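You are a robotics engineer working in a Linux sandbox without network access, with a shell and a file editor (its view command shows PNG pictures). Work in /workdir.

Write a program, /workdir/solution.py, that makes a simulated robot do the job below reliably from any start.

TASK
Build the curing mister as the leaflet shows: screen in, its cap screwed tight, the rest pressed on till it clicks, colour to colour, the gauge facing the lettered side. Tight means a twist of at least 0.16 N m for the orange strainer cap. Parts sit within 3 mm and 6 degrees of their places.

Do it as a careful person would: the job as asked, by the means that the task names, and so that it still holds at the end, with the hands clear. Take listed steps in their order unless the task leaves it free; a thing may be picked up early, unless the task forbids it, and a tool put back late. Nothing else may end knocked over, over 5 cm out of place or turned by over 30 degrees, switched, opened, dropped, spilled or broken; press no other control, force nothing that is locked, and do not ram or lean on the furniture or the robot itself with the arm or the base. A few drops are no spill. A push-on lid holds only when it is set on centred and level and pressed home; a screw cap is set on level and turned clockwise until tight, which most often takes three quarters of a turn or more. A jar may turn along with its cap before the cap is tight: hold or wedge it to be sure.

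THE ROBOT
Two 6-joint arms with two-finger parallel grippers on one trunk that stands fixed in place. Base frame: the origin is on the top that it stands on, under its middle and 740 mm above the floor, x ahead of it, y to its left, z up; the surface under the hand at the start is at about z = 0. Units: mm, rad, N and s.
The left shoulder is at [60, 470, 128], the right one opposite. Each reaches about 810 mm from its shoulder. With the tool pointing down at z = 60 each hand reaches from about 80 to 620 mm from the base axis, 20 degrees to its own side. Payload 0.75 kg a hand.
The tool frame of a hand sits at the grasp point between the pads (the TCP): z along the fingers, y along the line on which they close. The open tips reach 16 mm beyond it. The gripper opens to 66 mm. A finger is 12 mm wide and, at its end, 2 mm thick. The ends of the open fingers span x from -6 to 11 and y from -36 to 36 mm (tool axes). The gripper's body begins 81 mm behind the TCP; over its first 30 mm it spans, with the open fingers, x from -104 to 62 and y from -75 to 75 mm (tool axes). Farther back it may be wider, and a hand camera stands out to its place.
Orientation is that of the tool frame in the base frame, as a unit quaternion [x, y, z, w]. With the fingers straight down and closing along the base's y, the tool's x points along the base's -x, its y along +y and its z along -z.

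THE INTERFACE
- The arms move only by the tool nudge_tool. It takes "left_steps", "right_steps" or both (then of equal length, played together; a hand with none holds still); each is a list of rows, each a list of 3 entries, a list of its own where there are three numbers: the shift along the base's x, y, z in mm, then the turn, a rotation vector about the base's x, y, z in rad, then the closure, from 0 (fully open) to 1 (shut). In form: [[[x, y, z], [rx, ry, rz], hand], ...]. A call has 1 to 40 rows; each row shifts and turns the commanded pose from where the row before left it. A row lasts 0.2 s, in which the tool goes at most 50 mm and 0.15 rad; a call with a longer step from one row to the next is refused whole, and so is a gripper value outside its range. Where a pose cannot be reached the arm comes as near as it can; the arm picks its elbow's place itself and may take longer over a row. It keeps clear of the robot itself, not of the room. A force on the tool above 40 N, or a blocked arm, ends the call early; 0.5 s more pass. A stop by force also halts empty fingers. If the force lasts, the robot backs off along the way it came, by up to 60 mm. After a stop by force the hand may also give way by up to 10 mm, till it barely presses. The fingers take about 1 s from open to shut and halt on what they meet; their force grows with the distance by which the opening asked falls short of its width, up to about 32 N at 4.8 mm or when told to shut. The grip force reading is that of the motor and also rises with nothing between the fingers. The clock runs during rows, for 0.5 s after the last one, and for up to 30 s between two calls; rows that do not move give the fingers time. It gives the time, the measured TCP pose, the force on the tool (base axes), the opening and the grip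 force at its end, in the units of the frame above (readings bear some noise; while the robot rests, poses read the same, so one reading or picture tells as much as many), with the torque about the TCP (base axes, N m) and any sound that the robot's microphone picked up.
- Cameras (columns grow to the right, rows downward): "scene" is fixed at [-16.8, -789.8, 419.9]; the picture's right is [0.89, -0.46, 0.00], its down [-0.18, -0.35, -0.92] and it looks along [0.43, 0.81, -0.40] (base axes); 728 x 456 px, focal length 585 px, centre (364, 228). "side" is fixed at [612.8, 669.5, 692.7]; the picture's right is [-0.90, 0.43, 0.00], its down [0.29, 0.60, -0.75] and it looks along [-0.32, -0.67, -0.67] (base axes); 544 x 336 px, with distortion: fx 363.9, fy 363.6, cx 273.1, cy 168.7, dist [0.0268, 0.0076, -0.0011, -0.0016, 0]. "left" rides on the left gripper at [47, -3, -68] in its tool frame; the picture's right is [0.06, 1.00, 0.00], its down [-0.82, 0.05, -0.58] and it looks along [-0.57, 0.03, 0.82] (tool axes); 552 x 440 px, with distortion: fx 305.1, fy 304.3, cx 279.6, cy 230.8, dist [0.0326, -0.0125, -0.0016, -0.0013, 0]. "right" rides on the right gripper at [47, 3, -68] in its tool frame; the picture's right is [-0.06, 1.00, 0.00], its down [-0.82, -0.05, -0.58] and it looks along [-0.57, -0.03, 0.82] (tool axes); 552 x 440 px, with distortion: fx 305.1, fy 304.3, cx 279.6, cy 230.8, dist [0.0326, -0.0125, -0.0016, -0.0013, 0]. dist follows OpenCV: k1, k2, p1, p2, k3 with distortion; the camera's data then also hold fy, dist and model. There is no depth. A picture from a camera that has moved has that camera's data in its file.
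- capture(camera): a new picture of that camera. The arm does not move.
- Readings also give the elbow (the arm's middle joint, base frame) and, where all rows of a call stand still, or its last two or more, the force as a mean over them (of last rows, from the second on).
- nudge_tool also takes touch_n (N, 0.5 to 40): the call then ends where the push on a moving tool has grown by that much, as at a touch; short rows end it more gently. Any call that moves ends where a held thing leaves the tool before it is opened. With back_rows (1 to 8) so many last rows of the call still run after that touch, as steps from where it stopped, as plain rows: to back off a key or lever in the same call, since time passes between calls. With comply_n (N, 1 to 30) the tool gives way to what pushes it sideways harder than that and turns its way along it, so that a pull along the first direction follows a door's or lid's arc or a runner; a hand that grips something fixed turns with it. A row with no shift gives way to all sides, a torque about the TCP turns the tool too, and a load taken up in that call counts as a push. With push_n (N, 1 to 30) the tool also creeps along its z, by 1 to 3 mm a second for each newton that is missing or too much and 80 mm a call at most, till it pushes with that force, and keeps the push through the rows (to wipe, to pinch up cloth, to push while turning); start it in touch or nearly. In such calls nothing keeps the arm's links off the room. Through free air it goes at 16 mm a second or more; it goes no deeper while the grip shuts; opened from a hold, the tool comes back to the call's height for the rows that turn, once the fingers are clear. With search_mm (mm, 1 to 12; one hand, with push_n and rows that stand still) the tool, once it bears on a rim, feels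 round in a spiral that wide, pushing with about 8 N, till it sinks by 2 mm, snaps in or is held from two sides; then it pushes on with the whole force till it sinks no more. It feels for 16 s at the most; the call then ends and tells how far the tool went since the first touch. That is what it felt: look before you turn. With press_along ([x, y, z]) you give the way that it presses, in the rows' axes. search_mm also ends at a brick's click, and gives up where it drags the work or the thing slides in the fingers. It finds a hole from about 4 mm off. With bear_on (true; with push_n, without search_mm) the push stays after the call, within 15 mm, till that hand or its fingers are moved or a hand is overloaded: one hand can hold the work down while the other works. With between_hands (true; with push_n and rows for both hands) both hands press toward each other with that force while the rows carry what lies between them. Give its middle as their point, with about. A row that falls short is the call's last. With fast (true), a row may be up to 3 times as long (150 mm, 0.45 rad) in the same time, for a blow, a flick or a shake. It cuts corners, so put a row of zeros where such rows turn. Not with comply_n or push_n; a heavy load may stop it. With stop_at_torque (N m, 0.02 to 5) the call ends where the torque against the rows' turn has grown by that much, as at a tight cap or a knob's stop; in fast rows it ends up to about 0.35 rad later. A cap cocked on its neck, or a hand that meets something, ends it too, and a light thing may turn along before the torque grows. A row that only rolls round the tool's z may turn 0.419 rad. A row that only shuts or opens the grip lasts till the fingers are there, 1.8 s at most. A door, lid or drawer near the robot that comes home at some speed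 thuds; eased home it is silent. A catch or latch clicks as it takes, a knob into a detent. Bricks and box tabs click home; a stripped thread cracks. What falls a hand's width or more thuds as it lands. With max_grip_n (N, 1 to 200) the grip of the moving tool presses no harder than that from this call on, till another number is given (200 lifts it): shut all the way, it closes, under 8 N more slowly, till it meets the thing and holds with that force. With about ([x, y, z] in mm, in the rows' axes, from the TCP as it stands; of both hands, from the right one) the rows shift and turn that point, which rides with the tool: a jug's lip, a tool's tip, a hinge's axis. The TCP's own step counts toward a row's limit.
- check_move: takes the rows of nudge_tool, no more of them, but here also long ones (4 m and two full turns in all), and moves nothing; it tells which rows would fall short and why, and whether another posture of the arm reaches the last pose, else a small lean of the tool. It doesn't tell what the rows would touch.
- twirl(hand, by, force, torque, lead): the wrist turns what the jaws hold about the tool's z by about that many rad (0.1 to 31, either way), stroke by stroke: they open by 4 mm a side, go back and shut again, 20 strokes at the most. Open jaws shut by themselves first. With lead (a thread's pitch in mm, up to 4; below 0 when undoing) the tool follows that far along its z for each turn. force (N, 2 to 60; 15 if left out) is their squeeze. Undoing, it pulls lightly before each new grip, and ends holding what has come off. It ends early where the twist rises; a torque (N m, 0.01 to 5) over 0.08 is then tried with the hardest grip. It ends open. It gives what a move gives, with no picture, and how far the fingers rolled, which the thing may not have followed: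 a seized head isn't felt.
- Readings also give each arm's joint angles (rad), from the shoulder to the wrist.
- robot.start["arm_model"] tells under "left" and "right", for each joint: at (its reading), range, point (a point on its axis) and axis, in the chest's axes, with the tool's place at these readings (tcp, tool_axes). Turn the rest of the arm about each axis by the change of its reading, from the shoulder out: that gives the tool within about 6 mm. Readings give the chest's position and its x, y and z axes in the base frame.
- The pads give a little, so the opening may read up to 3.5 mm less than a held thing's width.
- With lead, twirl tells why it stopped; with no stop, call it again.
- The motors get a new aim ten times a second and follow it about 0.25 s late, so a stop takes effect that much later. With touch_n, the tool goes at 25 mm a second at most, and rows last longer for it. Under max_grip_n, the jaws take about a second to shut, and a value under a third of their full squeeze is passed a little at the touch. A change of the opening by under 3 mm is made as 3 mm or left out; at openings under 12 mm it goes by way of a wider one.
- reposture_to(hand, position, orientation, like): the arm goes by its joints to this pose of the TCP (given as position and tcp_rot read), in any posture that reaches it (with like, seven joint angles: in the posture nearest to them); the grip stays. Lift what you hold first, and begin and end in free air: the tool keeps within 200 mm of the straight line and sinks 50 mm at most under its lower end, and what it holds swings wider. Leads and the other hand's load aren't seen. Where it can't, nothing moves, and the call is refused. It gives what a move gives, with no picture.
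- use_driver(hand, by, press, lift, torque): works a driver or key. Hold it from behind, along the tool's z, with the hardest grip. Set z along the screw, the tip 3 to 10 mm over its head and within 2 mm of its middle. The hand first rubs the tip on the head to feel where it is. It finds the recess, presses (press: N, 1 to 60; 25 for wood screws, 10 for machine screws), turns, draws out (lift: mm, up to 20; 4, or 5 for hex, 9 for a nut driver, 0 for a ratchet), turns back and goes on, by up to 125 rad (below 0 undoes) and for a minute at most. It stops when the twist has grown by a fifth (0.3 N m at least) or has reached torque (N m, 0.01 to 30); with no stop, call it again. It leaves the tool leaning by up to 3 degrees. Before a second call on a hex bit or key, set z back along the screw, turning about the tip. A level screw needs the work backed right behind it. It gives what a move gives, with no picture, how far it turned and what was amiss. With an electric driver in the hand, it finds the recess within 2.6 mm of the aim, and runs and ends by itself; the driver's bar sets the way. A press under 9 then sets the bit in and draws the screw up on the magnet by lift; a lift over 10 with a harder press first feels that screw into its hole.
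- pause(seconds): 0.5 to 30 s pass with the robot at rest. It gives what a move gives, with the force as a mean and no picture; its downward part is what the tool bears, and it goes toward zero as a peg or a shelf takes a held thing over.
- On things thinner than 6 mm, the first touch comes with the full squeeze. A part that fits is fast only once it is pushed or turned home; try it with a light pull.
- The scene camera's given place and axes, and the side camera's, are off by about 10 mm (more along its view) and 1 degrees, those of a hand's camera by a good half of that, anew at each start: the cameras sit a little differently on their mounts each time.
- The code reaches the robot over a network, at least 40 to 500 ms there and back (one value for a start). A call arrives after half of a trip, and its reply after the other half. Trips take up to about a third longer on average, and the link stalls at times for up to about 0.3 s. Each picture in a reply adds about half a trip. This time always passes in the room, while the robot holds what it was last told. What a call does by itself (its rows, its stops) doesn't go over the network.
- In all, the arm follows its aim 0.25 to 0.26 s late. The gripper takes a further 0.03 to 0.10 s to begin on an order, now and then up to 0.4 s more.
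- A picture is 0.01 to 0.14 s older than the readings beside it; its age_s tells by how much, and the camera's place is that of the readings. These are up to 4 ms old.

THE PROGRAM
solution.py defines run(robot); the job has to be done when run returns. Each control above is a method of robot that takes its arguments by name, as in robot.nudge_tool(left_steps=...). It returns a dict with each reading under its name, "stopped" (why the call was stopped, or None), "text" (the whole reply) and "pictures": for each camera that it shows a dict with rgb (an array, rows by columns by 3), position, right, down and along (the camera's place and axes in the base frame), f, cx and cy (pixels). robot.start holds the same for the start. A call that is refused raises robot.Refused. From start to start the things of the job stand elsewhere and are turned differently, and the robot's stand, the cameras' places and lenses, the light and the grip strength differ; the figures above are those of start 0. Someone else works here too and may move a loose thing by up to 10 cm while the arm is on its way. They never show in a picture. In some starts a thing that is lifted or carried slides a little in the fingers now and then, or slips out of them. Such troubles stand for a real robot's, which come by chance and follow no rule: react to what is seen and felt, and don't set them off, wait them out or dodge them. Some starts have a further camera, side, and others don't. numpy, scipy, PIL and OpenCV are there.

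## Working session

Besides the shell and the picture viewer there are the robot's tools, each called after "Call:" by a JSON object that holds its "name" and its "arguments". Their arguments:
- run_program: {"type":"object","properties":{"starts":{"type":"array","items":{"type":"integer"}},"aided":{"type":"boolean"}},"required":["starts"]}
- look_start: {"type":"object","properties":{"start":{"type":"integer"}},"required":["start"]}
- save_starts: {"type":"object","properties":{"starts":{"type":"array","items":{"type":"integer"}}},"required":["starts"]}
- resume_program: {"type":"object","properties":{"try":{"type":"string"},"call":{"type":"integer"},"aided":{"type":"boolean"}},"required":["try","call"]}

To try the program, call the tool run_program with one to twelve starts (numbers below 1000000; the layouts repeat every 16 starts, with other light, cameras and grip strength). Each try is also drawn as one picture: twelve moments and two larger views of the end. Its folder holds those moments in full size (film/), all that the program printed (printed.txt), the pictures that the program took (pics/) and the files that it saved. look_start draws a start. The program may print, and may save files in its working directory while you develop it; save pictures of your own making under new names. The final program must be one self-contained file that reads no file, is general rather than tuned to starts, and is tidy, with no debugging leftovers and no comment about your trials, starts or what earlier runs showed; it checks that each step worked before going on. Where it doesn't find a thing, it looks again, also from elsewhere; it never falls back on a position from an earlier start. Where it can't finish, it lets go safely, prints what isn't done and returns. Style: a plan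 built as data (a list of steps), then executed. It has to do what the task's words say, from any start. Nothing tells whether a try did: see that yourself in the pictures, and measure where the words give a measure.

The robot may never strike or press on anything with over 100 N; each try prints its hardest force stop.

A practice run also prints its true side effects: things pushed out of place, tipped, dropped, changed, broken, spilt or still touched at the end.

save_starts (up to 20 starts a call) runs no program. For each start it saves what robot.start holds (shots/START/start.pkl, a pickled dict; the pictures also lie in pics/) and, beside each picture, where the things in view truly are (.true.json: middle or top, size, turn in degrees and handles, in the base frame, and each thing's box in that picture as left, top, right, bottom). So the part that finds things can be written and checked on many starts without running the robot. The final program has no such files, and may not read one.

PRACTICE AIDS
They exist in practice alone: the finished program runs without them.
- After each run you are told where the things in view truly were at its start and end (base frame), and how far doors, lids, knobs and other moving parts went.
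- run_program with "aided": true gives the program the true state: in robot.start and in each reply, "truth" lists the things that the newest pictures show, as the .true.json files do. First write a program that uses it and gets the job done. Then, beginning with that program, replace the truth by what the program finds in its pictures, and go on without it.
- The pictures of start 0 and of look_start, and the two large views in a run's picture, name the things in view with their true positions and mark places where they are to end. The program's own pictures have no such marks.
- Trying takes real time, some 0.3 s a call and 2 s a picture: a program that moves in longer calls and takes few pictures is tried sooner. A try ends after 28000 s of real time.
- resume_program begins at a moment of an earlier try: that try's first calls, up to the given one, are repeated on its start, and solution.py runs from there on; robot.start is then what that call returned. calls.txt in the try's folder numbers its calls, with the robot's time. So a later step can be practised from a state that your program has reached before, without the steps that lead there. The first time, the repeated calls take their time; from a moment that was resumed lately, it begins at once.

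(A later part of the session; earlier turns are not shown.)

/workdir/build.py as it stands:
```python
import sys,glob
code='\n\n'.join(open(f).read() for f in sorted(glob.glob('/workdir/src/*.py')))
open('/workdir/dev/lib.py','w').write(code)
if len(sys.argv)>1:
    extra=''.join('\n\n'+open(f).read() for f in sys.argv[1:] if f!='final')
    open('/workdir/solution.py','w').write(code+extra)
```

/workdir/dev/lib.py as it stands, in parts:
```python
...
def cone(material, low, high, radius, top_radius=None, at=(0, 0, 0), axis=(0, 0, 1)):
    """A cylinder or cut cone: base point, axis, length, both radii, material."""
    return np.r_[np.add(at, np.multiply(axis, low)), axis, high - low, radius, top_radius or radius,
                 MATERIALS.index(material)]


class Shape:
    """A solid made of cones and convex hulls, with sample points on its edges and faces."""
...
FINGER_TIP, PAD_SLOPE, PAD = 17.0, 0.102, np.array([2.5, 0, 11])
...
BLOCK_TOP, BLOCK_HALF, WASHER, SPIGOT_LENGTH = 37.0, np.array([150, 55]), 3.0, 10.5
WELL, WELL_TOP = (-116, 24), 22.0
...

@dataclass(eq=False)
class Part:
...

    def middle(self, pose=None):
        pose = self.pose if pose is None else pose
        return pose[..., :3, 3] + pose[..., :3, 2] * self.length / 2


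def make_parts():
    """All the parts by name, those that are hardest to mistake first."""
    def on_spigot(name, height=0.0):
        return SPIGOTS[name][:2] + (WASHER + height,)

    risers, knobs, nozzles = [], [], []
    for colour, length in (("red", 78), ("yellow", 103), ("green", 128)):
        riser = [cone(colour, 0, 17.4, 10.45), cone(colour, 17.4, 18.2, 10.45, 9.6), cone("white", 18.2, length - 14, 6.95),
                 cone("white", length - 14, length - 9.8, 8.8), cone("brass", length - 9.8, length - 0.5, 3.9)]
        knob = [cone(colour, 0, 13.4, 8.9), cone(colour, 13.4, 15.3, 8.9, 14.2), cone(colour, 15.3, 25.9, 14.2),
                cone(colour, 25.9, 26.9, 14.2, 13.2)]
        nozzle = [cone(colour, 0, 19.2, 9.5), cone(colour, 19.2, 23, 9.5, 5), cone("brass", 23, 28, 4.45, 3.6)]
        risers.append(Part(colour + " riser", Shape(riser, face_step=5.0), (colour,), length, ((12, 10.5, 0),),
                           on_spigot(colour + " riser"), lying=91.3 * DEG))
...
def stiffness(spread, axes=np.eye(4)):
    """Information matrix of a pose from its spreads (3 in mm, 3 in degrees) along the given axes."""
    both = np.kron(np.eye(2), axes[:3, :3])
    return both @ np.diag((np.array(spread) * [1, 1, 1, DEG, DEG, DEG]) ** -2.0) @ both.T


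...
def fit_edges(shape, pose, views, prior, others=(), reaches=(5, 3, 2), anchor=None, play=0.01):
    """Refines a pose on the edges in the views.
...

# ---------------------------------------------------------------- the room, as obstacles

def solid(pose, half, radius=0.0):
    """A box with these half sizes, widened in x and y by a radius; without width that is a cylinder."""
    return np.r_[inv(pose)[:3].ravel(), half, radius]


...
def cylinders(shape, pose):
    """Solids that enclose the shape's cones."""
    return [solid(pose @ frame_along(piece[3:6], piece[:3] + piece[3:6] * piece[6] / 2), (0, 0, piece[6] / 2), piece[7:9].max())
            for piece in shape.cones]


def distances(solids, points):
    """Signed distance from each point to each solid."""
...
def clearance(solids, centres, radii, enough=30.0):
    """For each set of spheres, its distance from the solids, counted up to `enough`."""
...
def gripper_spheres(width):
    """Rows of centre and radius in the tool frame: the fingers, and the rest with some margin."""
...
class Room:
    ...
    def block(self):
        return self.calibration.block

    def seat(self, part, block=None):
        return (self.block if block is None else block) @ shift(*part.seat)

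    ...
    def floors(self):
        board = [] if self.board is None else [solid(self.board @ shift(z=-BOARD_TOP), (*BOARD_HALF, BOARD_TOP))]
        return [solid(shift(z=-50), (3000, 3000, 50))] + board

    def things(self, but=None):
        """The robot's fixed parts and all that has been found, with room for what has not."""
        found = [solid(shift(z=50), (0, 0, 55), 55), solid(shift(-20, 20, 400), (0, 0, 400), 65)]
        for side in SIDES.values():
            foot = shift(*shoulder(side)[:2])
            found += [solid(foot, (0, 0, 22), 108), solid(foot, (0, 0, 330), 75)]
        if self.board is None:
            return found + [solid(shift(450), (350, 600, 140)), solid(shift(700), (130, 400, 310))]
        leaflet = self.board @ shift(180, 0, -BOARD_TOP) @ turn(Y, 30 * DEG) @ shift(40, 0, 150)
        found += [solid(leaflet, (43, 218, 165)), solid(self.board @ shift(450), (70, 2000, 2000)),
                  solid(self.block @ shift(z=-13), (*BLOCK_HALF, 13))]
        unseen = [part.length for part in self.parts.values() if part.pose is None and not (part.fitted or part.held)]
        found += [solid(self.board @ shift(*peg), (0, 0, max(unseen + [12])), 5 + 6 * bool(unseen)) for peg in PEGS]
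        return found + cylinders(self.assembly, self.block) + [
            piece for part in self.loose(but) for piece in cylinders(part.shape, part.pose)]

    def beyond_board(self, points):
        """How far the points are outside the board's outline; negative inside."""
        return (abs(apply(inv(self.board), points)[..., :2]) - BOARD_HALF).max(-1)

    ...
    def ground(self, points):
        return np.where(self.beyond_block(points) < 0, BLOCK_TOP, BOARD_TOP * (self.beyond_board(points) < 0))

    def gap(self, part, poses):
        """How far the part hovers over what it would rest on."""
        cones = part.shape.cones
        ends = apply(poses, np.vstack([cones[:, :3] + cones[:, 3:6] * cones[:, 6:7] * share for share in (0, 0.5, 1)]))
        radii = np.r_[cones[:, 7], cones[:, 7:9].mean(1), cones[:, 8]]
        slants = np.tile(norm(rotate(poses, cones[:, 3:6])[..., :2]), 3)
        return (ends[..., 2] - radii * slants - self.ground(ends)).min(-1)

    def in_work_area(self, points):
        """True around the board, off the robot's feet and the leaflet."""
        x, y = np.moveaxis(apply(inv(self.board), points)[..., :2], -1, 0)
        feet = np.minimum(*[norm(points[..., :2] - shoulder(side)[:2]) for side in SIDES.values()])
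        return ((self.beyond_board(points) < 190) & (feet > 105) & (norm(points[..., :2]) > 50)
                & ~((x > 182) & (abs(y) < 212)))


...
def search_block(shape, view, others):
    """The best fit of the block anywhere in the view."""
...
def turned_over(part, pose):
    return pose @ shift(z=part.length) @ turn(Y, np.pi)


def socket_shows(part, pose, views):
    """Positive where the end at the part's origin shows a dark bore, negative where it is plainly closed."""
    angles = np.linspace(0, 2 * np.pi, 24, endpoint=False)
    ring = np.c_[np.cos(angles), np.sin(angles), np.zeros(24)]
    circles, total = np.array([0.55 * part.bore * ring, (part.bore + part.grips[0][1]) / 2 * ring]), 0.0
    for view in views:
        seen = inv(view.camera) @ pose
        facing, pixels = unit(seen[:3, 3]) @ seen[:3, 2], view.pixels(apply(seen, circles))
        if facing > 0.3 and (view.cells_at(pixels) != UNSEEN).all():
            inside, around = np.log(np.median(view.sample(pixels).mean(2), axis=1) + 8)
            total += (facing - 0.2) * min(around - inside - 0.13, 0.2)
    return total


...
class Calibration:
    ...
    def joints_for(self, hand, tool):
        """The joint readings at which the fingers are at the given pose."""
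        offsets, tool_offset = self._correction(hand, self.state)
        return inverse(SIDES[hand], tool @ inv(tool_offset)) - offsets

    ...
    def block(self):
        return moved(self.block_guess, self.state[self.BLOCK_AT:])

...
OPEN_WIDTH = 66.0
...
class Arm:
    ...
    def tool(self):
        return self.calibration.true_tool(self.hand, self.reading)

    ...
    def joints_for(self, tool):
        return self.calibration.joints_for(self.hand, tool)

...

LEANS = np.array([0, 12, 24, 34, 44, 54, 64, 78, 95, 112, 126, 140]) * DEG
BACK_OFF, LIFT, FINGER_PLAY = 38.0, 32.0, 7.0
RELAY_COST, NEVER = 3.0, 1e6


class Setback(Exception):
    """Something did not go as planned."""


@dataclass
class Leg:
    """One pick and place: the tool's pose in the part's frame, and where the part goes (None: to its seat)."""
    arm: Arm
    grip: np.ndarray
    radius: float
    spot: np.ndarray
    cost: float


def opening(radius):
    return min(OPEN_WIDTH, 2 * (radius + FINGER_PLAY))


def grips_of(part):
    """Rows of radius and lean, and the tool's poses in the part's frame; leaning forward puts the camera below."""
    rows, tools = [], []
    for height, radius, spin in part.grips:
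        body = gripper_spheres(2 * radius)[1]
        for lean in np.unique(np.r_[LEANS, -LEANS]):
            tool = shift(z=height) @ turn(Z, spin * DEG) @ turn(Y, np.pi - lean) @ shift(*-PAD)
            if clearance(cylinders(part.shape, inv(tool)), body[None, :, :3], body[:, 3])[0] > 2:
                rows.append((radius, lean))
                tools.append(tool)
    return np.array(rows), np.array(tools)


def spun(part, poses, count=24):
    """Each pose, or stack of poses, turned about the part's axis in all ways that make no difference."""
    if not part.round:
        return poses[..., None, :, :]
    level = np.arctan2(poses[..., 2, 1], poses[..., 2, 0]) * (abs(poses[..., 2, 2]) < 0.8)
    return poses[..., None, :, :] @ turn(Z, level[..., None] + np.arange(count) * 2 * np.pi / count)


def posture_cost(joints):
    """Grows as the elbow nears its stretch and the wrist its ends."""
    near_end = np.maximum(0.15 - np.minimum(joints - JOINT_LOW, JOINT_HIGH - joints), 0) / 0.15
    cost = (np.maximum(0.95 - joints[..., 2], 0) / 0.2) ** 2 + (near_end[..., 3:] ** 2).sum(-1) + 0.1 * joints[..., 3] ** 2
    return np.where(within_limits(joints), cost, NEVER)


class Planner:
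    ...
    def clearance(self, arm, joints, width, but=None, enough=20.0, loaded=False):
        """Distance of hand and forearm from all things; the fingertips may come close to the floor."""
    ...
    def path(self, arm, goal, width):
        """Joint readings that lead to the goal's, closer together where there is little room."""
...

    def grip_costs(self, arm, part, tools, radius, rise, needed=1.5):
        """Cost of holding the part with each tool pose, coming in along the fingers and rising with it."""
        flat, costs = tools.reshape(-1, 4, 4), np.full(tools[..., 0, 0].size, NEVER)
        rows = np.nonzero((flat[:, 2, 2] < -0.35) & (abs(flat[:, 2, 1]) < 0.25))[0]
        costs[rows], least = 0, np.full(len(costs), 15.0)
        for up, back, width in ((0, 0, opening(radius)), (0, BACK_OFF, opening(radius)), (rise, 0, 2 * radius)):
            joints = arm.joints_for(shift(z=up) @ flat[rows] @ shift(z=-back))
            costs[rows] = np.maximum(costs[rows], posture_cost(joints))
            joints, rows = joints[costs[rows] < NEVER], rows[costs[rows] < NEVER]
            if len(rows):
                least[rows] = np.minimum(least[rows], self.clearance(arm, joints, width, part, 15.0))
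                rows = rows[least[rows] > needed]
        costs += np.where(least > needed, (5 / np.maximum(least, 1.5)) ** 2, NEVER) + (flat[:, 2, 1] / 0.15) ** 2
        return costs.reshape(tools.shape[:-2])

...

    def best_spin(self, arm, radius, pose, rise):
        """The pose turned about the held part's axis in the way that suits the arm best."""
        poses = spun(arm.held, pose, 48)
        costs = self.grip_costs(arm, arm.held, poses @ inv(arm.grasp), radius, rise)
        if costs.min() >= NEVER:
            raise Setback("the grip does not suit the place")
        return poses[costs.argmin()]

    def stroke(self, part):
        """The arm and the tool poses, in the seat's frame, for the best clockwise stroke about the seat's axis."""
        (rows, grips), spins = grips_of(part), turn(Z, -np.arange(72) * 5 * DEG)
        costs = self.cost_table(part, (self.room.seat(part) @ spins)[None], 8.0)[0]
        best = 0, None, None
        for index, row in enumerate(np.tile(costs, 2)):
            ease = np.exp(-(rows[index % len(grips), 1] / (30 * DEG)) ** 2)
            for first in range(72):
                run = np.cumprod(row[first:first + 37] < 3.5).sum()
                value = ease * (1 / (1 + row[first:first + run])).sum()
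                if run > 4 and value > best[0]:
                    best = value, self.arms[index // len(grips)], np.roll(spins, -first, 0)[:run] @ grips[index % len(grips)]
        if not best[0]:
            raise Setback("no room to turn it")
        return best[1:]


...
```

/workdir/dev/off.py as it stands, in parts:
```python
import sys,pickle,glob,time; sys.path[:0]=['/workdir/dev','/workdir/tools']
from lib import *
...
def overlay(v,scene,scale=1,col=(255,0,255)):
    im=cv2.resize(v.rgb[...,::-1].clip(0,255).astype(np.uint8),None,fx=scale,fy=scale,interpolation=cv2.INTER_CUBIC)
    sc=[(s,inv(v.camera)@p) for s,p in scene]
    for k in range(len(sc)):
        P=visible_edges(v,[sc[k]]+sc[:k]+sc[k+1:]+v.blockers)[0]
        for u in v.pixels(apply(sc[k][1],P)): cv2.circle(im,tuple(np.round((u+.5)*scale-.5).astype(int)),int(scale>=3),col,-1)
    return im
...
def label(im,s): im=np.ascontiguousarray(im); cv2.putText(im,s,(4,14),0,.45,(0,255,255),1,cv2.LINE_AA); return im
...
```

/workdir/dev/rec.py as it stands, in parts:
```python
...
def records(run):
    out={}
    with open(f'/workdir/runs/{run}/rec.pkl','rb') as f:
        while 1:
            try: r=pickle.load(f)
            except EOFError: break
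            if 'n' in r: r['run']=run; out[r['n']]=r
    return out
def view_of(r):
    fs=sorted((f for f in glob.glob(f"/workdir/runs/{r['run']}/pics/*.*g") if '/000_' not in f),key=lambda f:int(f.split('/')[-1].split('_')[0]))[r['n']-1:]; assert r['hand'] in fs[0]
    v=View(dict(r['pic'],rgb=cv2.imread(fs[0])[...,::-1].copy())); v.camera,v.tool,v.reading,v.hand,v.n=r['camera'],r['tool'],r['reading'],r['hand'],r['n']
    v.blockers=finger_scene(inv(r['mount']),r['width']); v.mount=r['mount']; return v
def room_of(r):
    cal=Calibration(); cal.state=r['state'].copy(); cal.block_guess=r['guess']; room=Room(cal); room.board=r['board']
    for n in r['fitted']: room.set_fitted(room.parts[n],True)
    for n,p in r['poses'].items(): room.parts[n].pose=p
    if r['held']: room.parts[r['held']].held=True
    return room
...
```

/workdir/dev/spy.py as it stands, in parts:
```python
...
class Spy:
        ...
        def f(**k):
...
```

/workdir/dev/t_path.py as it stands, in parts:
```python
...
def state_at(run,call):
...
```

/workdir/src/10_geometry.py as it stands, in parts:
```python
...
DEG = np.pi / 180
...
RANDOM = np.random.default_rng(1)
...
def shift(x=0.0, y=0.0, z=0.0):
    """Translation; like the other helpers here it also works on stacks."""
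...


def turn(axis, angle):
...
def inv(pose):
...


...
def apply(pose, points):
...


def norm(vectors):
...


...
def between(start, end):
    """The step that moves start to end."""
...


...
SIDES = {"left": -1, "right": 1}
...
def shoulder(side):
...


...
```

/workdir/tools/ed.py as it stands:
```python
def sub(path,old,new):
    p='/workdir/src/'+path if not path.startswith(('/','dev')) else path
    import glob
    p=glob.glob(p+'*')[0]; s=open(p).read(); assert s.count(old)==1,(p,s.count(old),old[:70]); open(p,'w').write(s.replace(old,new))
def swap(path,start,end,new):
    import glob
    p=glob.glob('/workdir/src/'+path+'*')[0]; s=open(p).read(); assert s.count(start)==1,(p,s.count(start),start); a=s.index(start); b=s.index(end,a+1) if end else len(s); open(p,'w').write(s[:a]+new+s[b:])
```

```bash
cd /workdir && cat > /tmp/e2.py <<'EOF'
import sys; sys.path.insert(0,'/workdir/tools')
from ed import *
swap('25','@dataclass(eq=False)','    def middle(','''@dataclass(frozen=True)
class Hold:
    """Where the pads go: at a height and half a width apart, along y turned by spin about z and then by slant about x.

    A makeshift hold only serves to get a part out of a tight place.
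    """
    height: float
    radius: float
    spin: float = 0.0
    slant: float = 0.0
    makeshift: bool = False


@dataclass(eq=False)
class Part:
    """seat: where its origin belongs on the block; entry: how far above that it first meets its spigot or well.

    ledge: the height at which shut fingers can bear on it; lying: its tilt when it lies; bore: its socket's radius.
    """
    name: str
    shape: Shape
    colours: tuple
    length: float
    holds: list
    seat: tuple
    ledge: float = 0.0
    entry: float = SPIGOT_LENGTH
    lying: float = 90 * DEG
    bore: float = 0.0
    round: bool = True
    reversible: bool = False
    stands_on_head: bool = False
    confirmed: bool = False
    pose: np.ndarray = None
    held: bool = False
    fitted: bool = False

''')
swap('25','    risers, knobs, nozzles = [], [], []',None,'''    def makeshift(*rows):
        return [Hold(*row, makeshift=True) for row in rows]

    def by_its_ends(length):
        return makeshift((length / 2, length / 2, 0, 90))

    risers, knobs, nozzles = [], [], []
    for colour, length in (("red", 78), ("yellow", 103), ("green", 128)):
        riser = [cone(colour, 0, 17.4, 10.45), cone(colour, 17.4, 18.2, 10.45, 9.6), cone("white", 18.2, length - 14, 6.95),
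                 cone("white", length - 14, length - 9.8, 8.8), cone("brass", length - 9.8, length - 0.5, 3.9)]
        knob = [cone(colour, 0, 13.4, 8.9), cone(colour, 13.4, 15.3, 8.9, 14.2), cone(colour, 15.3, 25.9, 14.2),
                cone(colour, 25.9, 26.9, 14.2, 13.2)]
        nozzle = [cone(colour, 0, 19.2, 9.5), cone(colour, 19.2, 23, 9.5, 5), cone("brass", 23, 28, 4.45, 3.6)]
        risers.append(Part(colour + " riser", Shape(riser, face_step=5.0), (colour,), length,
                           [Hold(13, 10.5)] + makeshift((34, 7), (length - 26, 7)), on_spigot(colour + " riser"), 18, lying=91.3 * DEG))
        knobs.append(Part(colour + " knob", Shape(knob), (colour,), 27, [Hold(20.5, 14.2)] + by_its_ends(27),
                          on_spigot(colour + " knob"), 27, lying=93 * DEG, stands_on_head=True))
        nozzles.append(Part(colour + " nozzle", Shape(nozzle, face_step=3.5), (colour,), 28, [Hold(11, 9.5)] + by_its_ends(28),
                            on_spigot(colour + " riser", length - 10), 22, entry=10))
    dial = dict(at=(0, 0, 40), axis=(0, 1, 0))
    gauge = [cone("steel", 0, 17.3, 10.45), cone("steel", 17.3, 21, 4.2), cone("black", -8.8, 9.7, 19.85, **dial),
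             cone("white", -9.9, -8.8, 17.5, **dial)]
    gauge_holds = [Hold(40, 20, 90), Hold(40, 20, -90), Hold(40, 9.3), Hold(40, 9.3, 180)] + makeshift(
        *[(height, radius, spin, slant) for spin in (-90, 90)
          for height, radius, slant in ((9, 10.5, 0), (40, 20, -45), (40, 20, -23), (40, 20, 23), (40, 20, 45))])
    tail = [cone("blue", 0, 17.5, 10.45), cone("blue", 17.5, 25, 8.5, 6.4)] + [cone("blue", z, z + 7, 7.6, 6.4) for z in (25, 32, 39)]
    screen = [cone("white", 0, 3.9, 11.3), cone("mesh", 3.9, 38.1, 10.85), cone("white", 38.1, 42, 11.3)]
    others = [Part("strainer cap", Shape([cone("orange", 0, 38.9, 20.7), cone("orange", 38.9, 41.5, 20.7, 17.7)], face_step=6.0),
                   ("orange",), 42, [Hold(30, 20.7)] + makeshift((19, 20.7), (9, 20.7)), WELL + (8,), entry=WELL_TOP - 8, bore=17),
              Part("gauge", Shape(gauge, face_step=5.0), ("black", "steel"), 60, gauge_holds,
                   on_spigot("gauge"), 60, lying=92 * DEG, round=False),
              Part("hose tail", Shape(tail), ("blue",), 46, [Hold(13.5, 10.5)] + makeshift((33, 7.5)) + by_its_ends(46),
                   on_spigot("hose tail"), 17.5, lying=96 * DEG),
              Part("screen", Shape(screen), ("white", "mesh"), 42, [Hold(33, 11)] + makeshift((21, 11)) + by_its_ends(42),
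                   WELL + (0,), entry=WELL_TOP, reversible=True),
              Part("drain cap", Shape([cone("black", 0, 18.5, 9.47), cone("black", 18.5, 19.9, 9.47, 8.4)], face_step=3.0),
                   ("black",), 20, [Hold(12, 9.45)] + by_its_ends(20), on_spigot("drain cap"), 20, bore=4.3)]
    return {part.name: part for part in risers + knobs + nozzles + others}
''')
sub('40','part.grips[0][1]','part.holds[0].radius')
sub('38','solid(foot, (0, 0, 330), 75)','solid(foot, (0, 0, 330), 66)')
sub('38','''        return [solid(shift(z=-50), (3000, 3000, 50))] + board
''','''        return [solid(shift(z=-50), (3000, 3000, 50))] + board
''')
sub('38','''        found = [solid(shift(z=50), (0, 0, 55), 55), solid(shift(-20, 20, 400), (0, 0, 400), 65)]
        for side in SIDES.values():
            foot = shift(*shoulder(side)[:2])
            found += [solid(foot, (0, 0, 22), 108), solid(foot, (0, 0, 330), 66)]
''','''        found = [solid(shift(z=50), (0, 0, 55), 55), solid(shift(-20, 20, 400), (0, 0, 400), 65)]
        for side in SIDES.values():
            foot = shift(*shoulder(side)[:2])
            found += [solid(foot, (0, 0, 22), 108), solid(foot, (0, 0, 330), 66),
                      solid(shift(y=side * (TABLE_USED + 540)), (2000, 500, 100))]
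''')
sub('38','''# ---------------------------------------------------------------- the room, as obstacles

''','''# ---------------------------------------------------------------- the room, as obstacles

TABLE_USED = 570.0  # To either side of the robot; beyond it lie other people's things.


''')
sub('38','''                & ~((x > 182) & (abs(y) < 212)))''','''                & (abs(points[..., 1]) < TABLE_USED) & ~((x > 182) & (abs(y) < 212)))''')

swap('60','LEANS =','def spun(','''LEANS = np.array([0, 12, 24, 34, 44, 54, 64, 78, 95, 112, 126, 140]) * DEG
FINGER_PLAYS = np.array([7.0, 5.5, 4.0])
BACK_OFF, LIFT = 38.0, 32.0
RELAY_COST, AWKWARD, NEVER = 3.0, 16.0, 1e6


class Setback(Exception):
    """Something did not go as planned."""


@dataclass
class Leg:
    """One pick and place: the tool's pose in the part's frame, and where the part goes (None: to its seat)."""
    arm: Arm
    grip: np.ndarray
    radius: float
    spot: np.ndarray
    cost: float


class Grips:
    """The tool's poses in the part's frame for its holds, at all leans that clear it; leaning forward puts the camera below."""

    def __init__(self, part, makeshift=False):
        rows, tools, leans = [], [], np.unique(np.r_[LEANS, -LEANS])
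        for hold in part.holds:
            if makeshift or not hold.makeshift:
                poses = shift(z=hold.height) @ turn(Z, hold.spin * DEG) @ turn(X, hold.slant * DEG) @ turn(Y, np.pi - leans) @ shift(*-PAD)
                fingers, body = (clearance(cylinders(part.shape, np.eye(4)), apply(poses, spheres[:, :3]), spheres[:, 3])
                                 for spheres in gripper_spheres(2 * hold.radius))
                fits = (fingers > -1) & (body > 2)
                rows += [(hold.radius, lean, hold.makeshift) for lean in leans[fits]]
                tools += list(poses[fits])
        self.tools, (self.radii, self.leans, self.makeshift) = np.array(tools), np.array(rows).T

    def __len__(self):
        return len(self.tools)


''')
swap('60','    def grip_costs(','    def best_spin(','''    def opening(self, arm, part, tool, radius):
        """The widest opening around the part that does not bring the fingers too near to other things."""
        widths, joints = np.minimum(2 * (radius + FINGER_PLAYS), OPEN_WIDTH), arm.joints_for(np.array([tool, tool @ shift(z=-BACK_OFF / 2)]))
        return max(widths, key=lambda width: self.clearance(arm, joints, width, part, 4.0).min() + 0.1 * width)

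    def grip_costs(self, arm, part, tools, radius, rise, needed=2.0):
        """Cost of holding the part with each tool pose, coming in along the fingers and rising with it."""
        flat, costs = tools.reshape(-1, 4, 4), np.full(tools[..., 0, 0].size, NEVER)
        rows = np.nonzero((flat[:, 2, 2] < -0.35) & (abs(flat[:, 2, 1]) < 0.25))[0]
        costs[rows], least, opened = 0, np.full(len(costs), 15.0), 2 * (radius + FINGER_PLAYS[-1])
        for up, back, width in ((0, 0, opened), (0, BACK_OFF, opened), (rise, 0, 2 * radius)):
            joints = arm.joints_for(shift(z=up) @ flat[rows] @ shift(z=-back))
            costs[rows] = np.maximum(costs[rows], posture_cost(joints))
            joints, rows = joints[costs[rows] < NEVER], rows[costs[rows] < NEVER]
            if len(rows):
                least[rows] = np.minimum(least[rows], self.clearance(arm, joints, width, part, 15.0))
                rows = rows[least[rows] > needed]
        costs += np.where(least > needed, (6 / np.maximum(least, 2)) ** 2, NEVER) + (flat[:, 2, 1] / 0.15) ** 2
        return costs.reshape(tools.shape[:-2])

    def cost_table(self, part, grips, poses, rise):
        """Costs by pose, arm and grip, and spin, for a stack of spun poses."""
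        costs = np.zeros((len(poses), len(self.arms), len(grips), poses.shape[1]))
        for index, arm in enumerate(self.arms):
            for radius in np.unique(grips.radii):
                same = grips.radii == radius
                costs[:, index, same] = self.grip_costs(arm, part, poses[:, None] @ grips.tools[same, None], radius, rise)
        return costs.reshape(len(poses), -1, poses.shape[1])

    def free_spots(self, part, count=36):
        """Places on the table to set the part down, spread out around the block."""
        room, reach = self.room, part.length / 2
        points = np.c_[RANDOM.uniform([100, -350], [520, 400], (1500, 2)), np.zeros(1500)]
        points[:, 2] = room.ground(points)
        spare = distances(np.array(room.things()), points + [0, 0, 10]).min(1) - reach
        points = points[room.in_work_area(points) & (spare > 25) & (abs(room.beyond_board(points)) > reach + 12)]
        spots = []
        for point in sorted(points, key=lambda point: abs(point[1]) + RANDOM.uniform(0, 100)):
            if len(spots) < count and all(norm(point - spot) > 35 + 0.12 * abs(point[1]) for spot in spots):
                spots.append(point)
        return np.array(spots).reshape(-1, 3)

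    def placements(self, part):
        """Stacks of spun poses in which the part can be set down, standing and lying, with what each costs."""
        spots = self.free_spots(part)
        places = shift(*spots.T)[:, None] @ turn(Z, np.arange(8) * 45 * DEG + RANDOM.uniform(0, 1, (len(spots), 1)))
        lying = (places @ turn(Y, part.lying) @ shift(z=-part.length / 2)).reshape(-1, 4, 4)
        if part.round:
            standing, lying = spun(part, places[:, 0], 12), spun(part, lying, 2)
        else:
            standing, lying = places.reshape(-1, 1, 4, 4), (lying[::3, None] @ turn(Z, np.array([90, -90]) * DEG)).reshape(-1, 1, 4, 4)
        lying = shift(z=-self.room.gap(part, lying[:, 0]))[:, None] @ lying
        return [(standing, (part.length / part.holds[0].radius / 6) ** 2), (lying, 0.7)]

    def first_leg(self, part, grips, aside):
        """The first leg of the cheapest way to the seat, by up to two stops on the table; aside: by at least one."""
        poses = spun(part, np.array([part.pose] + [turned_over(part, part.pose)] * part.reversible))
        picks = self.cost_table(part, grips, poses, LIFT)
        first = picks.min((0, 2)) + np.tile(grips.makeshift, len(self.arms))
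        last = self.cost_table(part, grips, spun(part, self.room.seat(part)[None]), part.entry + LIFT).min((0, 2))
        last += np.tile((grips.leans / (42 * DEG)) ** 2 * (1 + part.seat[2] / 100) + 0.4 * (grips.leans < 0)
                        + NEVER * grips.makeshift, len(self.arms))
        onward, stops = np.minimum(last, 10) if aside else last.copy(), [None] * len(last)
        if first.min() < NEVER and (aside or (first + last).min() > min(first.min() + last.min() + RELAY_COST, NEVER)):
            stacks = self.placements(part)
            tables = [self.cost_table(part, grips, stack, LIFT) for stack, _ in stacks]
            holds, spins = np.vstack([table.min(2) for table in tables]), np.vstack([table.argmin(2) for table in tables])
            places = [(spun_poses, cost) for stack, cost in stacks for spun_poses in stack]
            for must_stop in (False, aside):
                by_place = holds + ((holds + onward).min(1) + [cost for _, cost in places] + RELAY_COST)[:, None]
                for grip in np.nonzero((by_place.min(0) < onward) | must_stop)[0]:
                    place = by_place[:, grip].argmin()
                    onward[grip], stops[grip] = by_place[place, grip], places[place][0][spins[place, grip]]
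        best = (first + onward).argmin()
        pose = poses[np.unravel_index(picks[:, best].argmin(), picks[:, best].shape)]
        return Leg(self.arms[best // len(grips)], inv(part.pose) @ pose, grips.tools[best % len(grips)],
                   grips.radii[best % len(grips)], stops[best], first[best] + onward[best])

    def route(self, part, aside=False):
        """The next leg for the part, by a makeshift hold if need be; None if it cannot be taken."""
        leg = self.first_leg(part, Grips(part), aside)
        if leg.cost > AWKWARD:
            leg = min(leg, self.first_leg(part, Grips(part, makeshift=True), aside), key=lambda leg: leg.cost)
        return leg if leg.cost < NEVER else None

''')
sub('60','''    """One pick and place: the tool's pose in the part's frame, and where the part goes (None: to its seat)."""
    arm: Arm
''','''    """One pick and place. grip: the tool's pose in the part's frame, once that is turned by spin; spot: None for its seat."""
    arm: Arm
    spin: np.ndarray
''')
sub('60','''        (rows, grips), spins = grips_of(part), turn(Z, -np.arange(72) * 5 * DEG)
        costs = self.cost_table(part, (self.room.seat(part) @ spins)[None], 8.0)[0]''','''        grips, spins = Grips(part), turn(Z, -np.arange(72) * 5 * DEG)
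        costs = self.cost_table(part, grips, (self.room.seat(part) @ spins)[None], 8.0)[0]''')
sub('60','rows[index % len(grips), 1] / (30 * DEG)','grips.leans[index % len(grips)] / (30 * DEG)')
sub('60','[:run] @ grips[index % len(grips)]','[:run] @ grips.tools[index % len(grips)]')
EOF
python3 /tmp/e2.py && python3 build.py && cd dev && cat > t_grip.py <<'EOF'
from t_path import *
def show(l): return None if l is None else '%s r %.1f cost %.1f spot %s'%(l.arm.hand,l.radius,l.cost,None if l.spot is None else (l.spot[:3,3].round(),l.spot[:3,2].round(1)))
for run,call,name in (('018_start33',87,'strainer cap'),('018_start34',766,'gauge'),('018_start35',438,'yellow nozzle'),('018_start35',517,'gauge'),('018_start35',517,'hose tail')):
    room,arms,pl,last=state_at(run,call); p=room.parts[name]
    for mk in (False,True):
        t=time.time(); g=Grips(p,mk); l=pl.first_leg(p,g,False); print(run,name,mk,len(g),show(l),'%.1fs'%(time.time()-t))
    print('  aside',show(pl.route(p,True)))
for p in make_parts().values():
    g=Grips(p,True); print(p.name,[(r,int(m),(g.leans[(g.radii==r)&(g.makeshift==m)]/DEG).round().astype(int)[[0,-1]].tolist(),int(((g.radii==r)&(g.makeshift==m)).sum())) for r,m in sorted(set(zip(g.radii.tolist(),g.makeshift.tolist())))])
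EOF
python3 t_grip.py
```

```text
018_start33 strainer cap False 23 left r 20.7 cost 7.0 spot (array([256., 102.,  33.]), array([-1. ,  0.2,  0. ])) 1.0s
018_start33 strainer cap True 69 left r 20.7 cost 6.6 spot (array([261.,  78.,  33.]), array([-1. ,  0.3,  0. ])) 2.4s
  aside left r 20.7 cost 6.9 spot (array([253.,  66.,  33.]), array([-0.9,  0.4,  0. ]))
018_start34 gauge False 92 left r 20.0 cost 8.0 spot (array([101., -79.,  12.]), array([ 1. , -0.1, -0. ])) 1.5s
018_start34 gauge True 281 left r 20.0 cost 8.4 spot (array([106., -53.,  12.]), array([ 1. , -0.2, -0. ])) 2.7s
  aside left r 20.0 cost 8.3 spot (array([204., -75.,  24.]), array([ 1., -0., -0.]))
018_start35 yellow nozzle False 23 right r 9.5 cost 7.4 spot None 1.1s
018_start35 yellow nozzle True 46 right r 9.5 cost 7.4 spot None 1.6s
  aside right r 9.5 cost 9.2 spot (array([ 317., -250.,   22.]), array([ 1. , -0.3,  0. ]))
018_start35 gauge False 92 left r 20.0 cost 9.4 spot (array([ 257., -139.,   24.]), array([-0.8,  0.6, -0. ])) 1.3s
018_start35 gauge True 281 left r 20.0 cost 9.3 spot (array([ 272., -120.,   24.]), array([-0.8,  0.6, -0. ])) 2.2s
  aside left r 20.0 cost 8.9 spot (array([260., -73.,  24.]), array([-1.,  0., -0.]))
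018_start35 hose tail False 23 left r 10.5 cost 1000000.7 spot None 0.1s
018_start35 hose tail True 69 left r 7.5 cost 8.2 spot (array([300., 339.,  12.]), array([0., 0., 1.])) 2.4s
  aside left r 7.5 cost 8.2 spot (array([293., 320.,  12.]), array([0., 0., 1.]))
red riser [(7.0, 1, [-140, 140], 46), (10.5, 0, [-140, 140], 23)]
yellow riser [(7.0, 1, [-140, 140], 46), (10.5, 0, [-140, 140], 18)]
green riser [(7.0, 1, [-140, 126], 39), (10.5, 0, [-140, 140], 17)]
red knob [(13.5, 1, [-140, 140], 23), (14.2, 0, [-140, 140], 23)]
yellow knob [(13.5, 1, [-140, 140], 23), (14.2, 0, [-140, 140], 23)]
green knob [(13.5, 1, [-140, 140], 23), (14.2, 0, [-140, 140], 23)]
red nozzle [(9.5, 0, [-140, 140], 23), (14.0, 1, [-140, 140], 23)]
yellow nozzle [(9.5, 0, [-140, 140], 23), (14.0, 1, [-140, 140], 23)]
green nozzle [(9.5, 0, [-140, 140], 23), (14.0, 1, [-140, 140], 23)]
strainer cap [(20.7, 0, [-140, 140], 23), (20.7, 1, [-140, 140], 46)]
gauge [(9.3, 0, [-140, 140], 46), (10.5, 1, [-140, 140], 25), (20.0, 0, [-140, 140], 46), (20.0, 1, [-95, 112], 164)]
hose tail [(7.5, 1, [-140, 140], 23), (10.5, 0, [-140, 140], 23), (23.0, 1, [-140, 140], 23)]
screen [(11.0, 0, [-140, 140], 23), (11.0, 1, [-140, 140], 23), (21.0, 1, [-140, 140], 23)]
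drain cap [(9.45, 0, [-140, 140], 23), (10.0, 1, [-140, 140], 23)]
```

```bash
cd /workdir && sed -n 229,246p runs/018_start39/log.txt | cut -c1-200; sed -n 322,336p runs/018_start39/log.txt | cut -c1-200;  sed -n 278,290p runs/018_start36/log.txt | cut -c1-200; sed -n 25,38p runs/018_start32/log.txt | cut -c1-200
```

```text
 419   829   32    find_in_hand> #76 sup 0.84 n 91 change [-0.5  0.   0.1 -0.3 -0.9  0.5] y 0.0 w 18.0 err [10.3  1.6 -1.5] tilt 88/90
 419   829   32   lower_onto 
 421   836   32    find_in_hand> #77 sup 0.79 n 92 change [ 0.2 -0.1 -0.3  0.2  1.1 -0.3] y -0.1 w 18.0 err [9.8 1.2 0.5] tilt 1/2
 421   836   32    take_in> #77 False sup 0.81 n 47 chi 3 moved [ 0.1 -1.1  1.3 -0.3]
 421   836   32    SETBACK in lower_onto the block is not where it was
 421   836   32  recover 
 423   838   32   find_block 
 437   871   36    SETBACK in find_block the block is not to be seen
 437   871   36  recover 
 439   874   36   find_block 
 447   895   38    take_in> #88 True sup 0.94 n 877 chi 2 moved [-0.3  0.7  0.8  0. ]
 449   899   38    take_in> #89 True sup 0.91 n 639 chi 2 moved [-0.1 -0.1  0.   0.1]
 449   899   38   put_aside 
 449   899   38    set_down [ 285.91 -215.1    12.  ]
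 452   912   38     settle> True [ 0.4 -0.3  1.4]
 453   914   38     let_go F [0.6, 2.4, 9.5] T [-0.17, 0.16, -0.11] w 18.0
 458   921   38     judge #90 0.89 moved [ 0.4  0.7 -0.7 -0.1  0.1  0. ] err [ 9.1  0.3 -0.7] tilt 0/0
 458   921   38  press_on yellow nozzle
 548  1119   46   lower_onto 
 550  1123   46    find_in_hand> #112 sup 0.83 n 96 change [ 0.2 -0.   0.1  0.2  1.8 -0.2] y 0.1 w 17.6 err [10.5  3.   0.2] tilt 2/2
 550  1123   46    take_in> #112 False sup 0.81 n 42 chi 9 moved [-0.5  0.5  1.   0.1]
 550  1123   46    SETBACK in lower_onto the block is not where it was
 550  1123   46  recover 
 552  1125   46   find_block 
 558  1138   48    take_in> #115 True sup 0.60 n 771 chi 51 moved [-0.1 -1.6 -4.3 -0. ]
 560  1145   48    take_in> #116 True sup 0.89 n 420 chi 44 moved [-1.1 -1.8  1.6  0.2]
 560  1145   48   put_aside 
 560  1145   48    set_down [424.23 -99.15  12.  ]
 562  1155   49     settle> True [3.2 2.2 0.7]
 563  1157   49     let_go F [2.4, -4.3, 7.1] T [0.45, 0.19, -0.02] w 17.6
 568  1163   49     judge #117 0.90 moved [ 0.7 -0.9 -0.4 -0.1 -0.1  0. ] err [ 9.6  2.5 -0.4] tilt 0/0
 568  1163   49  press_on green nozzle
 568  1163   49   route> left lean 34 r 10 cost 2.5 spot None
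 498   929   33   lower_onto 
 500   936   33    find_in_hand> #90 sup 0.75 n 92 change [ 0.4 -0.1 -0.6  0.4  0.9 -0.6] y -0.3 w 17.7 err [ 2.8 -3.9 -0.2] tilt 1/1
 500   936   33    take_in> #90 False sup 0.78 n 41 chi 1 moved [ 0.  -2.7  1.6  0.2]
 500   936   33    SETBACK in lower_onto the block is not where it was
 500   936   33  recover 
 502   938   33   find_block 
 515   982   37    take_in> #96 True sup 0.88 n 618 chi 4 moved [0.3 0.5 1.4 0. ]
 517   990   37    take_in> #97 True sup 0.89 n 441 chi 9 moved [ 0.2 -0.3  0.2  0.1]
 517   990   37   put_aside 
 517   990   37    set_down [219.71 -71.99  12.  ]
 519   996   37     settle> True [-1.4 -0.9  1.4]
 520   998   37     let_go F [-2.0, -0.8, 7.8] T [-0.39, 0.1, -0.22] w 17.7
 525  1004   37     judge #98 0.96 moved [-0.2 -0.1 -0.2 -0.2 -0.   0. ] err [-1.8 -2.2 -0.2] tilt 0/0
  73   174   19    find_in_hand> #29 sup 0.93 n 121 change [ 0.3  0.  -0.5 -0.   0.1 -0. ] y 0.0 w 20.5 err [-2.5 -1.  -0.4] tilt 0/0
  73   174   19   lower_onto 
  75   181   19    find_in_hand> #30 sup 0.83 n 121 change [ 0.  -0.2  0.1  0.2  0.2 -0. ] y -0.1 w 20.5 err [-2.2  4.1 -2.1] tilt 0/1
  75   181   19    take_in> #30 False sup 0.72 n 267 chi 63 moved [ 0.5 -0.1  2.1  0.3]
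  75   181   19    SETBACK in lower_onto the block is not where it was
  75   181   19  recover 
  77   184   19   find_block 
  89   214   21    take_in> #36 True sup 0.94 n 431 chi 2 moved [ 0.1 -0.5  0.   0. ]
  91   217   21    take_in> #37 True sup 0.97 n 332 chi 3 moved [-0.4  0.2 -0.9 -0.1]
  91   217   21   put_aside 
  91   217   21    set_down [145.95 192.96   0.  ]
  93   225   22     settle> True [-0.1 -0.7  1.7]
  95   229   22     let_go F [-0.6, 2.7, 17.9] T [0.53, 0.13, -0.06] w 20.8
 100   235   22     judge #38 0.78 moved [ 0.6  0.4 -0.6 -0.2 -0.2 -0. ] err [-2.8 -1.3 -0.6] tilt 0/0
```

```bash
cd /workdir/dev && cat > t_sb.py <<'EOF'
from t_path import *
ims=[]
for run,ns in (('018_start39',range(78,89)),('018_start36',range(91,97)),('018_start32',range(31,37))):
    R=records(run)
    for n in ns:
        r=R[n]; v=view_of(r); room=room_of(r); oth=[(room.parts[r['held']].shape,v.tool@r['grasp'])] if r['held'] else []
        t=time.time(); f=search_block(room.assembly,v,oth); t=time.time()-t
        g=fit_edges(room.assembly,room.block,[v],stiffness((8,8,8,3,3,3)),oth,(12,8,5,3,2,2))
        print(run,n,'dist %.0f'%norm(v.camera[:3,3]-room.block[:3,3]),'search %.2f %d'%(f.support,f.count),between(room.block,f.pose)[[0,1,2,5]].round(1),'%.1fs'%t,'| in place %.2f %d'%(g.support,g.count))
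        ims.append(label(cv2.resize(overlay(v,[(room.assembly,f.pose)],1),None,fx=.5,fy=.5),'%s #%d'%(run[-2:],n)))
ims+=[ims[0]*0]*(-len(ims)%6)
cv2.imwrite('/workdir/view/m.png',np.vstack([np.hstack(ims[i:i+6]) for i in range(0,len(ims),6)]))
EOF
python3 t_sb.py
```

```text
018_start39 78 dist 311 search 0.74 104 [340.7 675.9 -11.2  -2. ] 0.6s | in place 0.91 878
018_start39 79 dist 322 search 0.31 498 [ 269.4 -284.9  -18.2    2. ] 0.6s | in place 0.91 830
018_start39 80 dist 403 search 0.32 1026 [ 48.8 -10.3  -1.8   0.1] 0.8s | in place 0.92 977
018_start39 81 dist 381 search 0.53 973 [ 50.2 -16.    0.1  -0. ] 0.8s | in place 0.92 826
018_start39 82 dist 335 search 0.35 933 [ 7.3 17.8  3.   0.1] 0.8s | in place 0.89 862
018_start39 83 dist 302 search 0.34 370 [-66.   -8.3  -4.6  -0.4] 0.8s | in place 0.87 776
018_start39 84 dist 288 search 0.25 868 [-105.4   40.1   -3.6   -0.1] 0.6s | in place 0.85 893
018_start39 85 dist 318 search 0.20 111 [ 286.3 -154.2   -0.     1.4] 0.4s | in place 0.92 925
018_start39 86 dist 328 search 0.29 331 [-356.7  370.6    9.1    2.6] 0.6s | in place 0.85 762
018_start39 87 dist 345 search 0.16 625 [-128.4  -35.6   -2.3    1.2] 0.7s | in place 0.89 930
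018_start39 88 dist 340 search 0.39 762 [ 57.4 -16.5   6.4   0.1] 0.6s | in place 0.95 909
018_start36 91 dist 313 search 0.21 505 [   4.4 -138.8   -2.5    0.2] 0.6s | in place 0.86 657
018_start36 92 dist 333 search 0.28 472 [ 497.7 -138.    -1.5    2.9] 0.6s | in place 0.91 479
018_start36 93 dist 328 search 0.24 223 [  -3.  -188.2   -2.4    3.1] 0.8s | in place 0.84 399
018_start36 94 dist 409 search 0.22 436 [-11.5 -27.7  25.9  -2.5] 0.7s | in place 0.90 139
018_start36 95 dist 465 search 0.25 518 [327.9  78.3 -25.5   2.6] 0.5s | in place 0.88 690
018_start36 96 dist 364 search 0.27 297 [ -4.7 -52.1   0.8  -0.4] 0.8s | in place 0.90 632
018_start32 31 dist 323 search 0.45 176 [ 234.  -195.6   -4.6    1.5] 0.4s | in place 0.85 514
018_start32 32 dist 313 search 0.28 173 [ 193.5 -246.3    1.3   -2.2] 0.3s | in place 0.95 384
018_start32 33 dist 308 search 0.26 336 [212.3 -25.5   4.7   2.7] 0.4s | in place 0.75 358
018_start32 34 dist 355 search 0.29 326 [ 289.4 -283.5   -9.6   -1.1] 0.3s | in place 0.86 299
018_start32 35 dist 444 search 0.34 496 [ 191.4 -141.1   34.4   -1.1] 0.4s | in place 0.93 58
018_start32 36 dist 258 search 0.94 431 [-0.3 -0.4  0.2 -0. ] 0.4s | in place 0.94 431
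```

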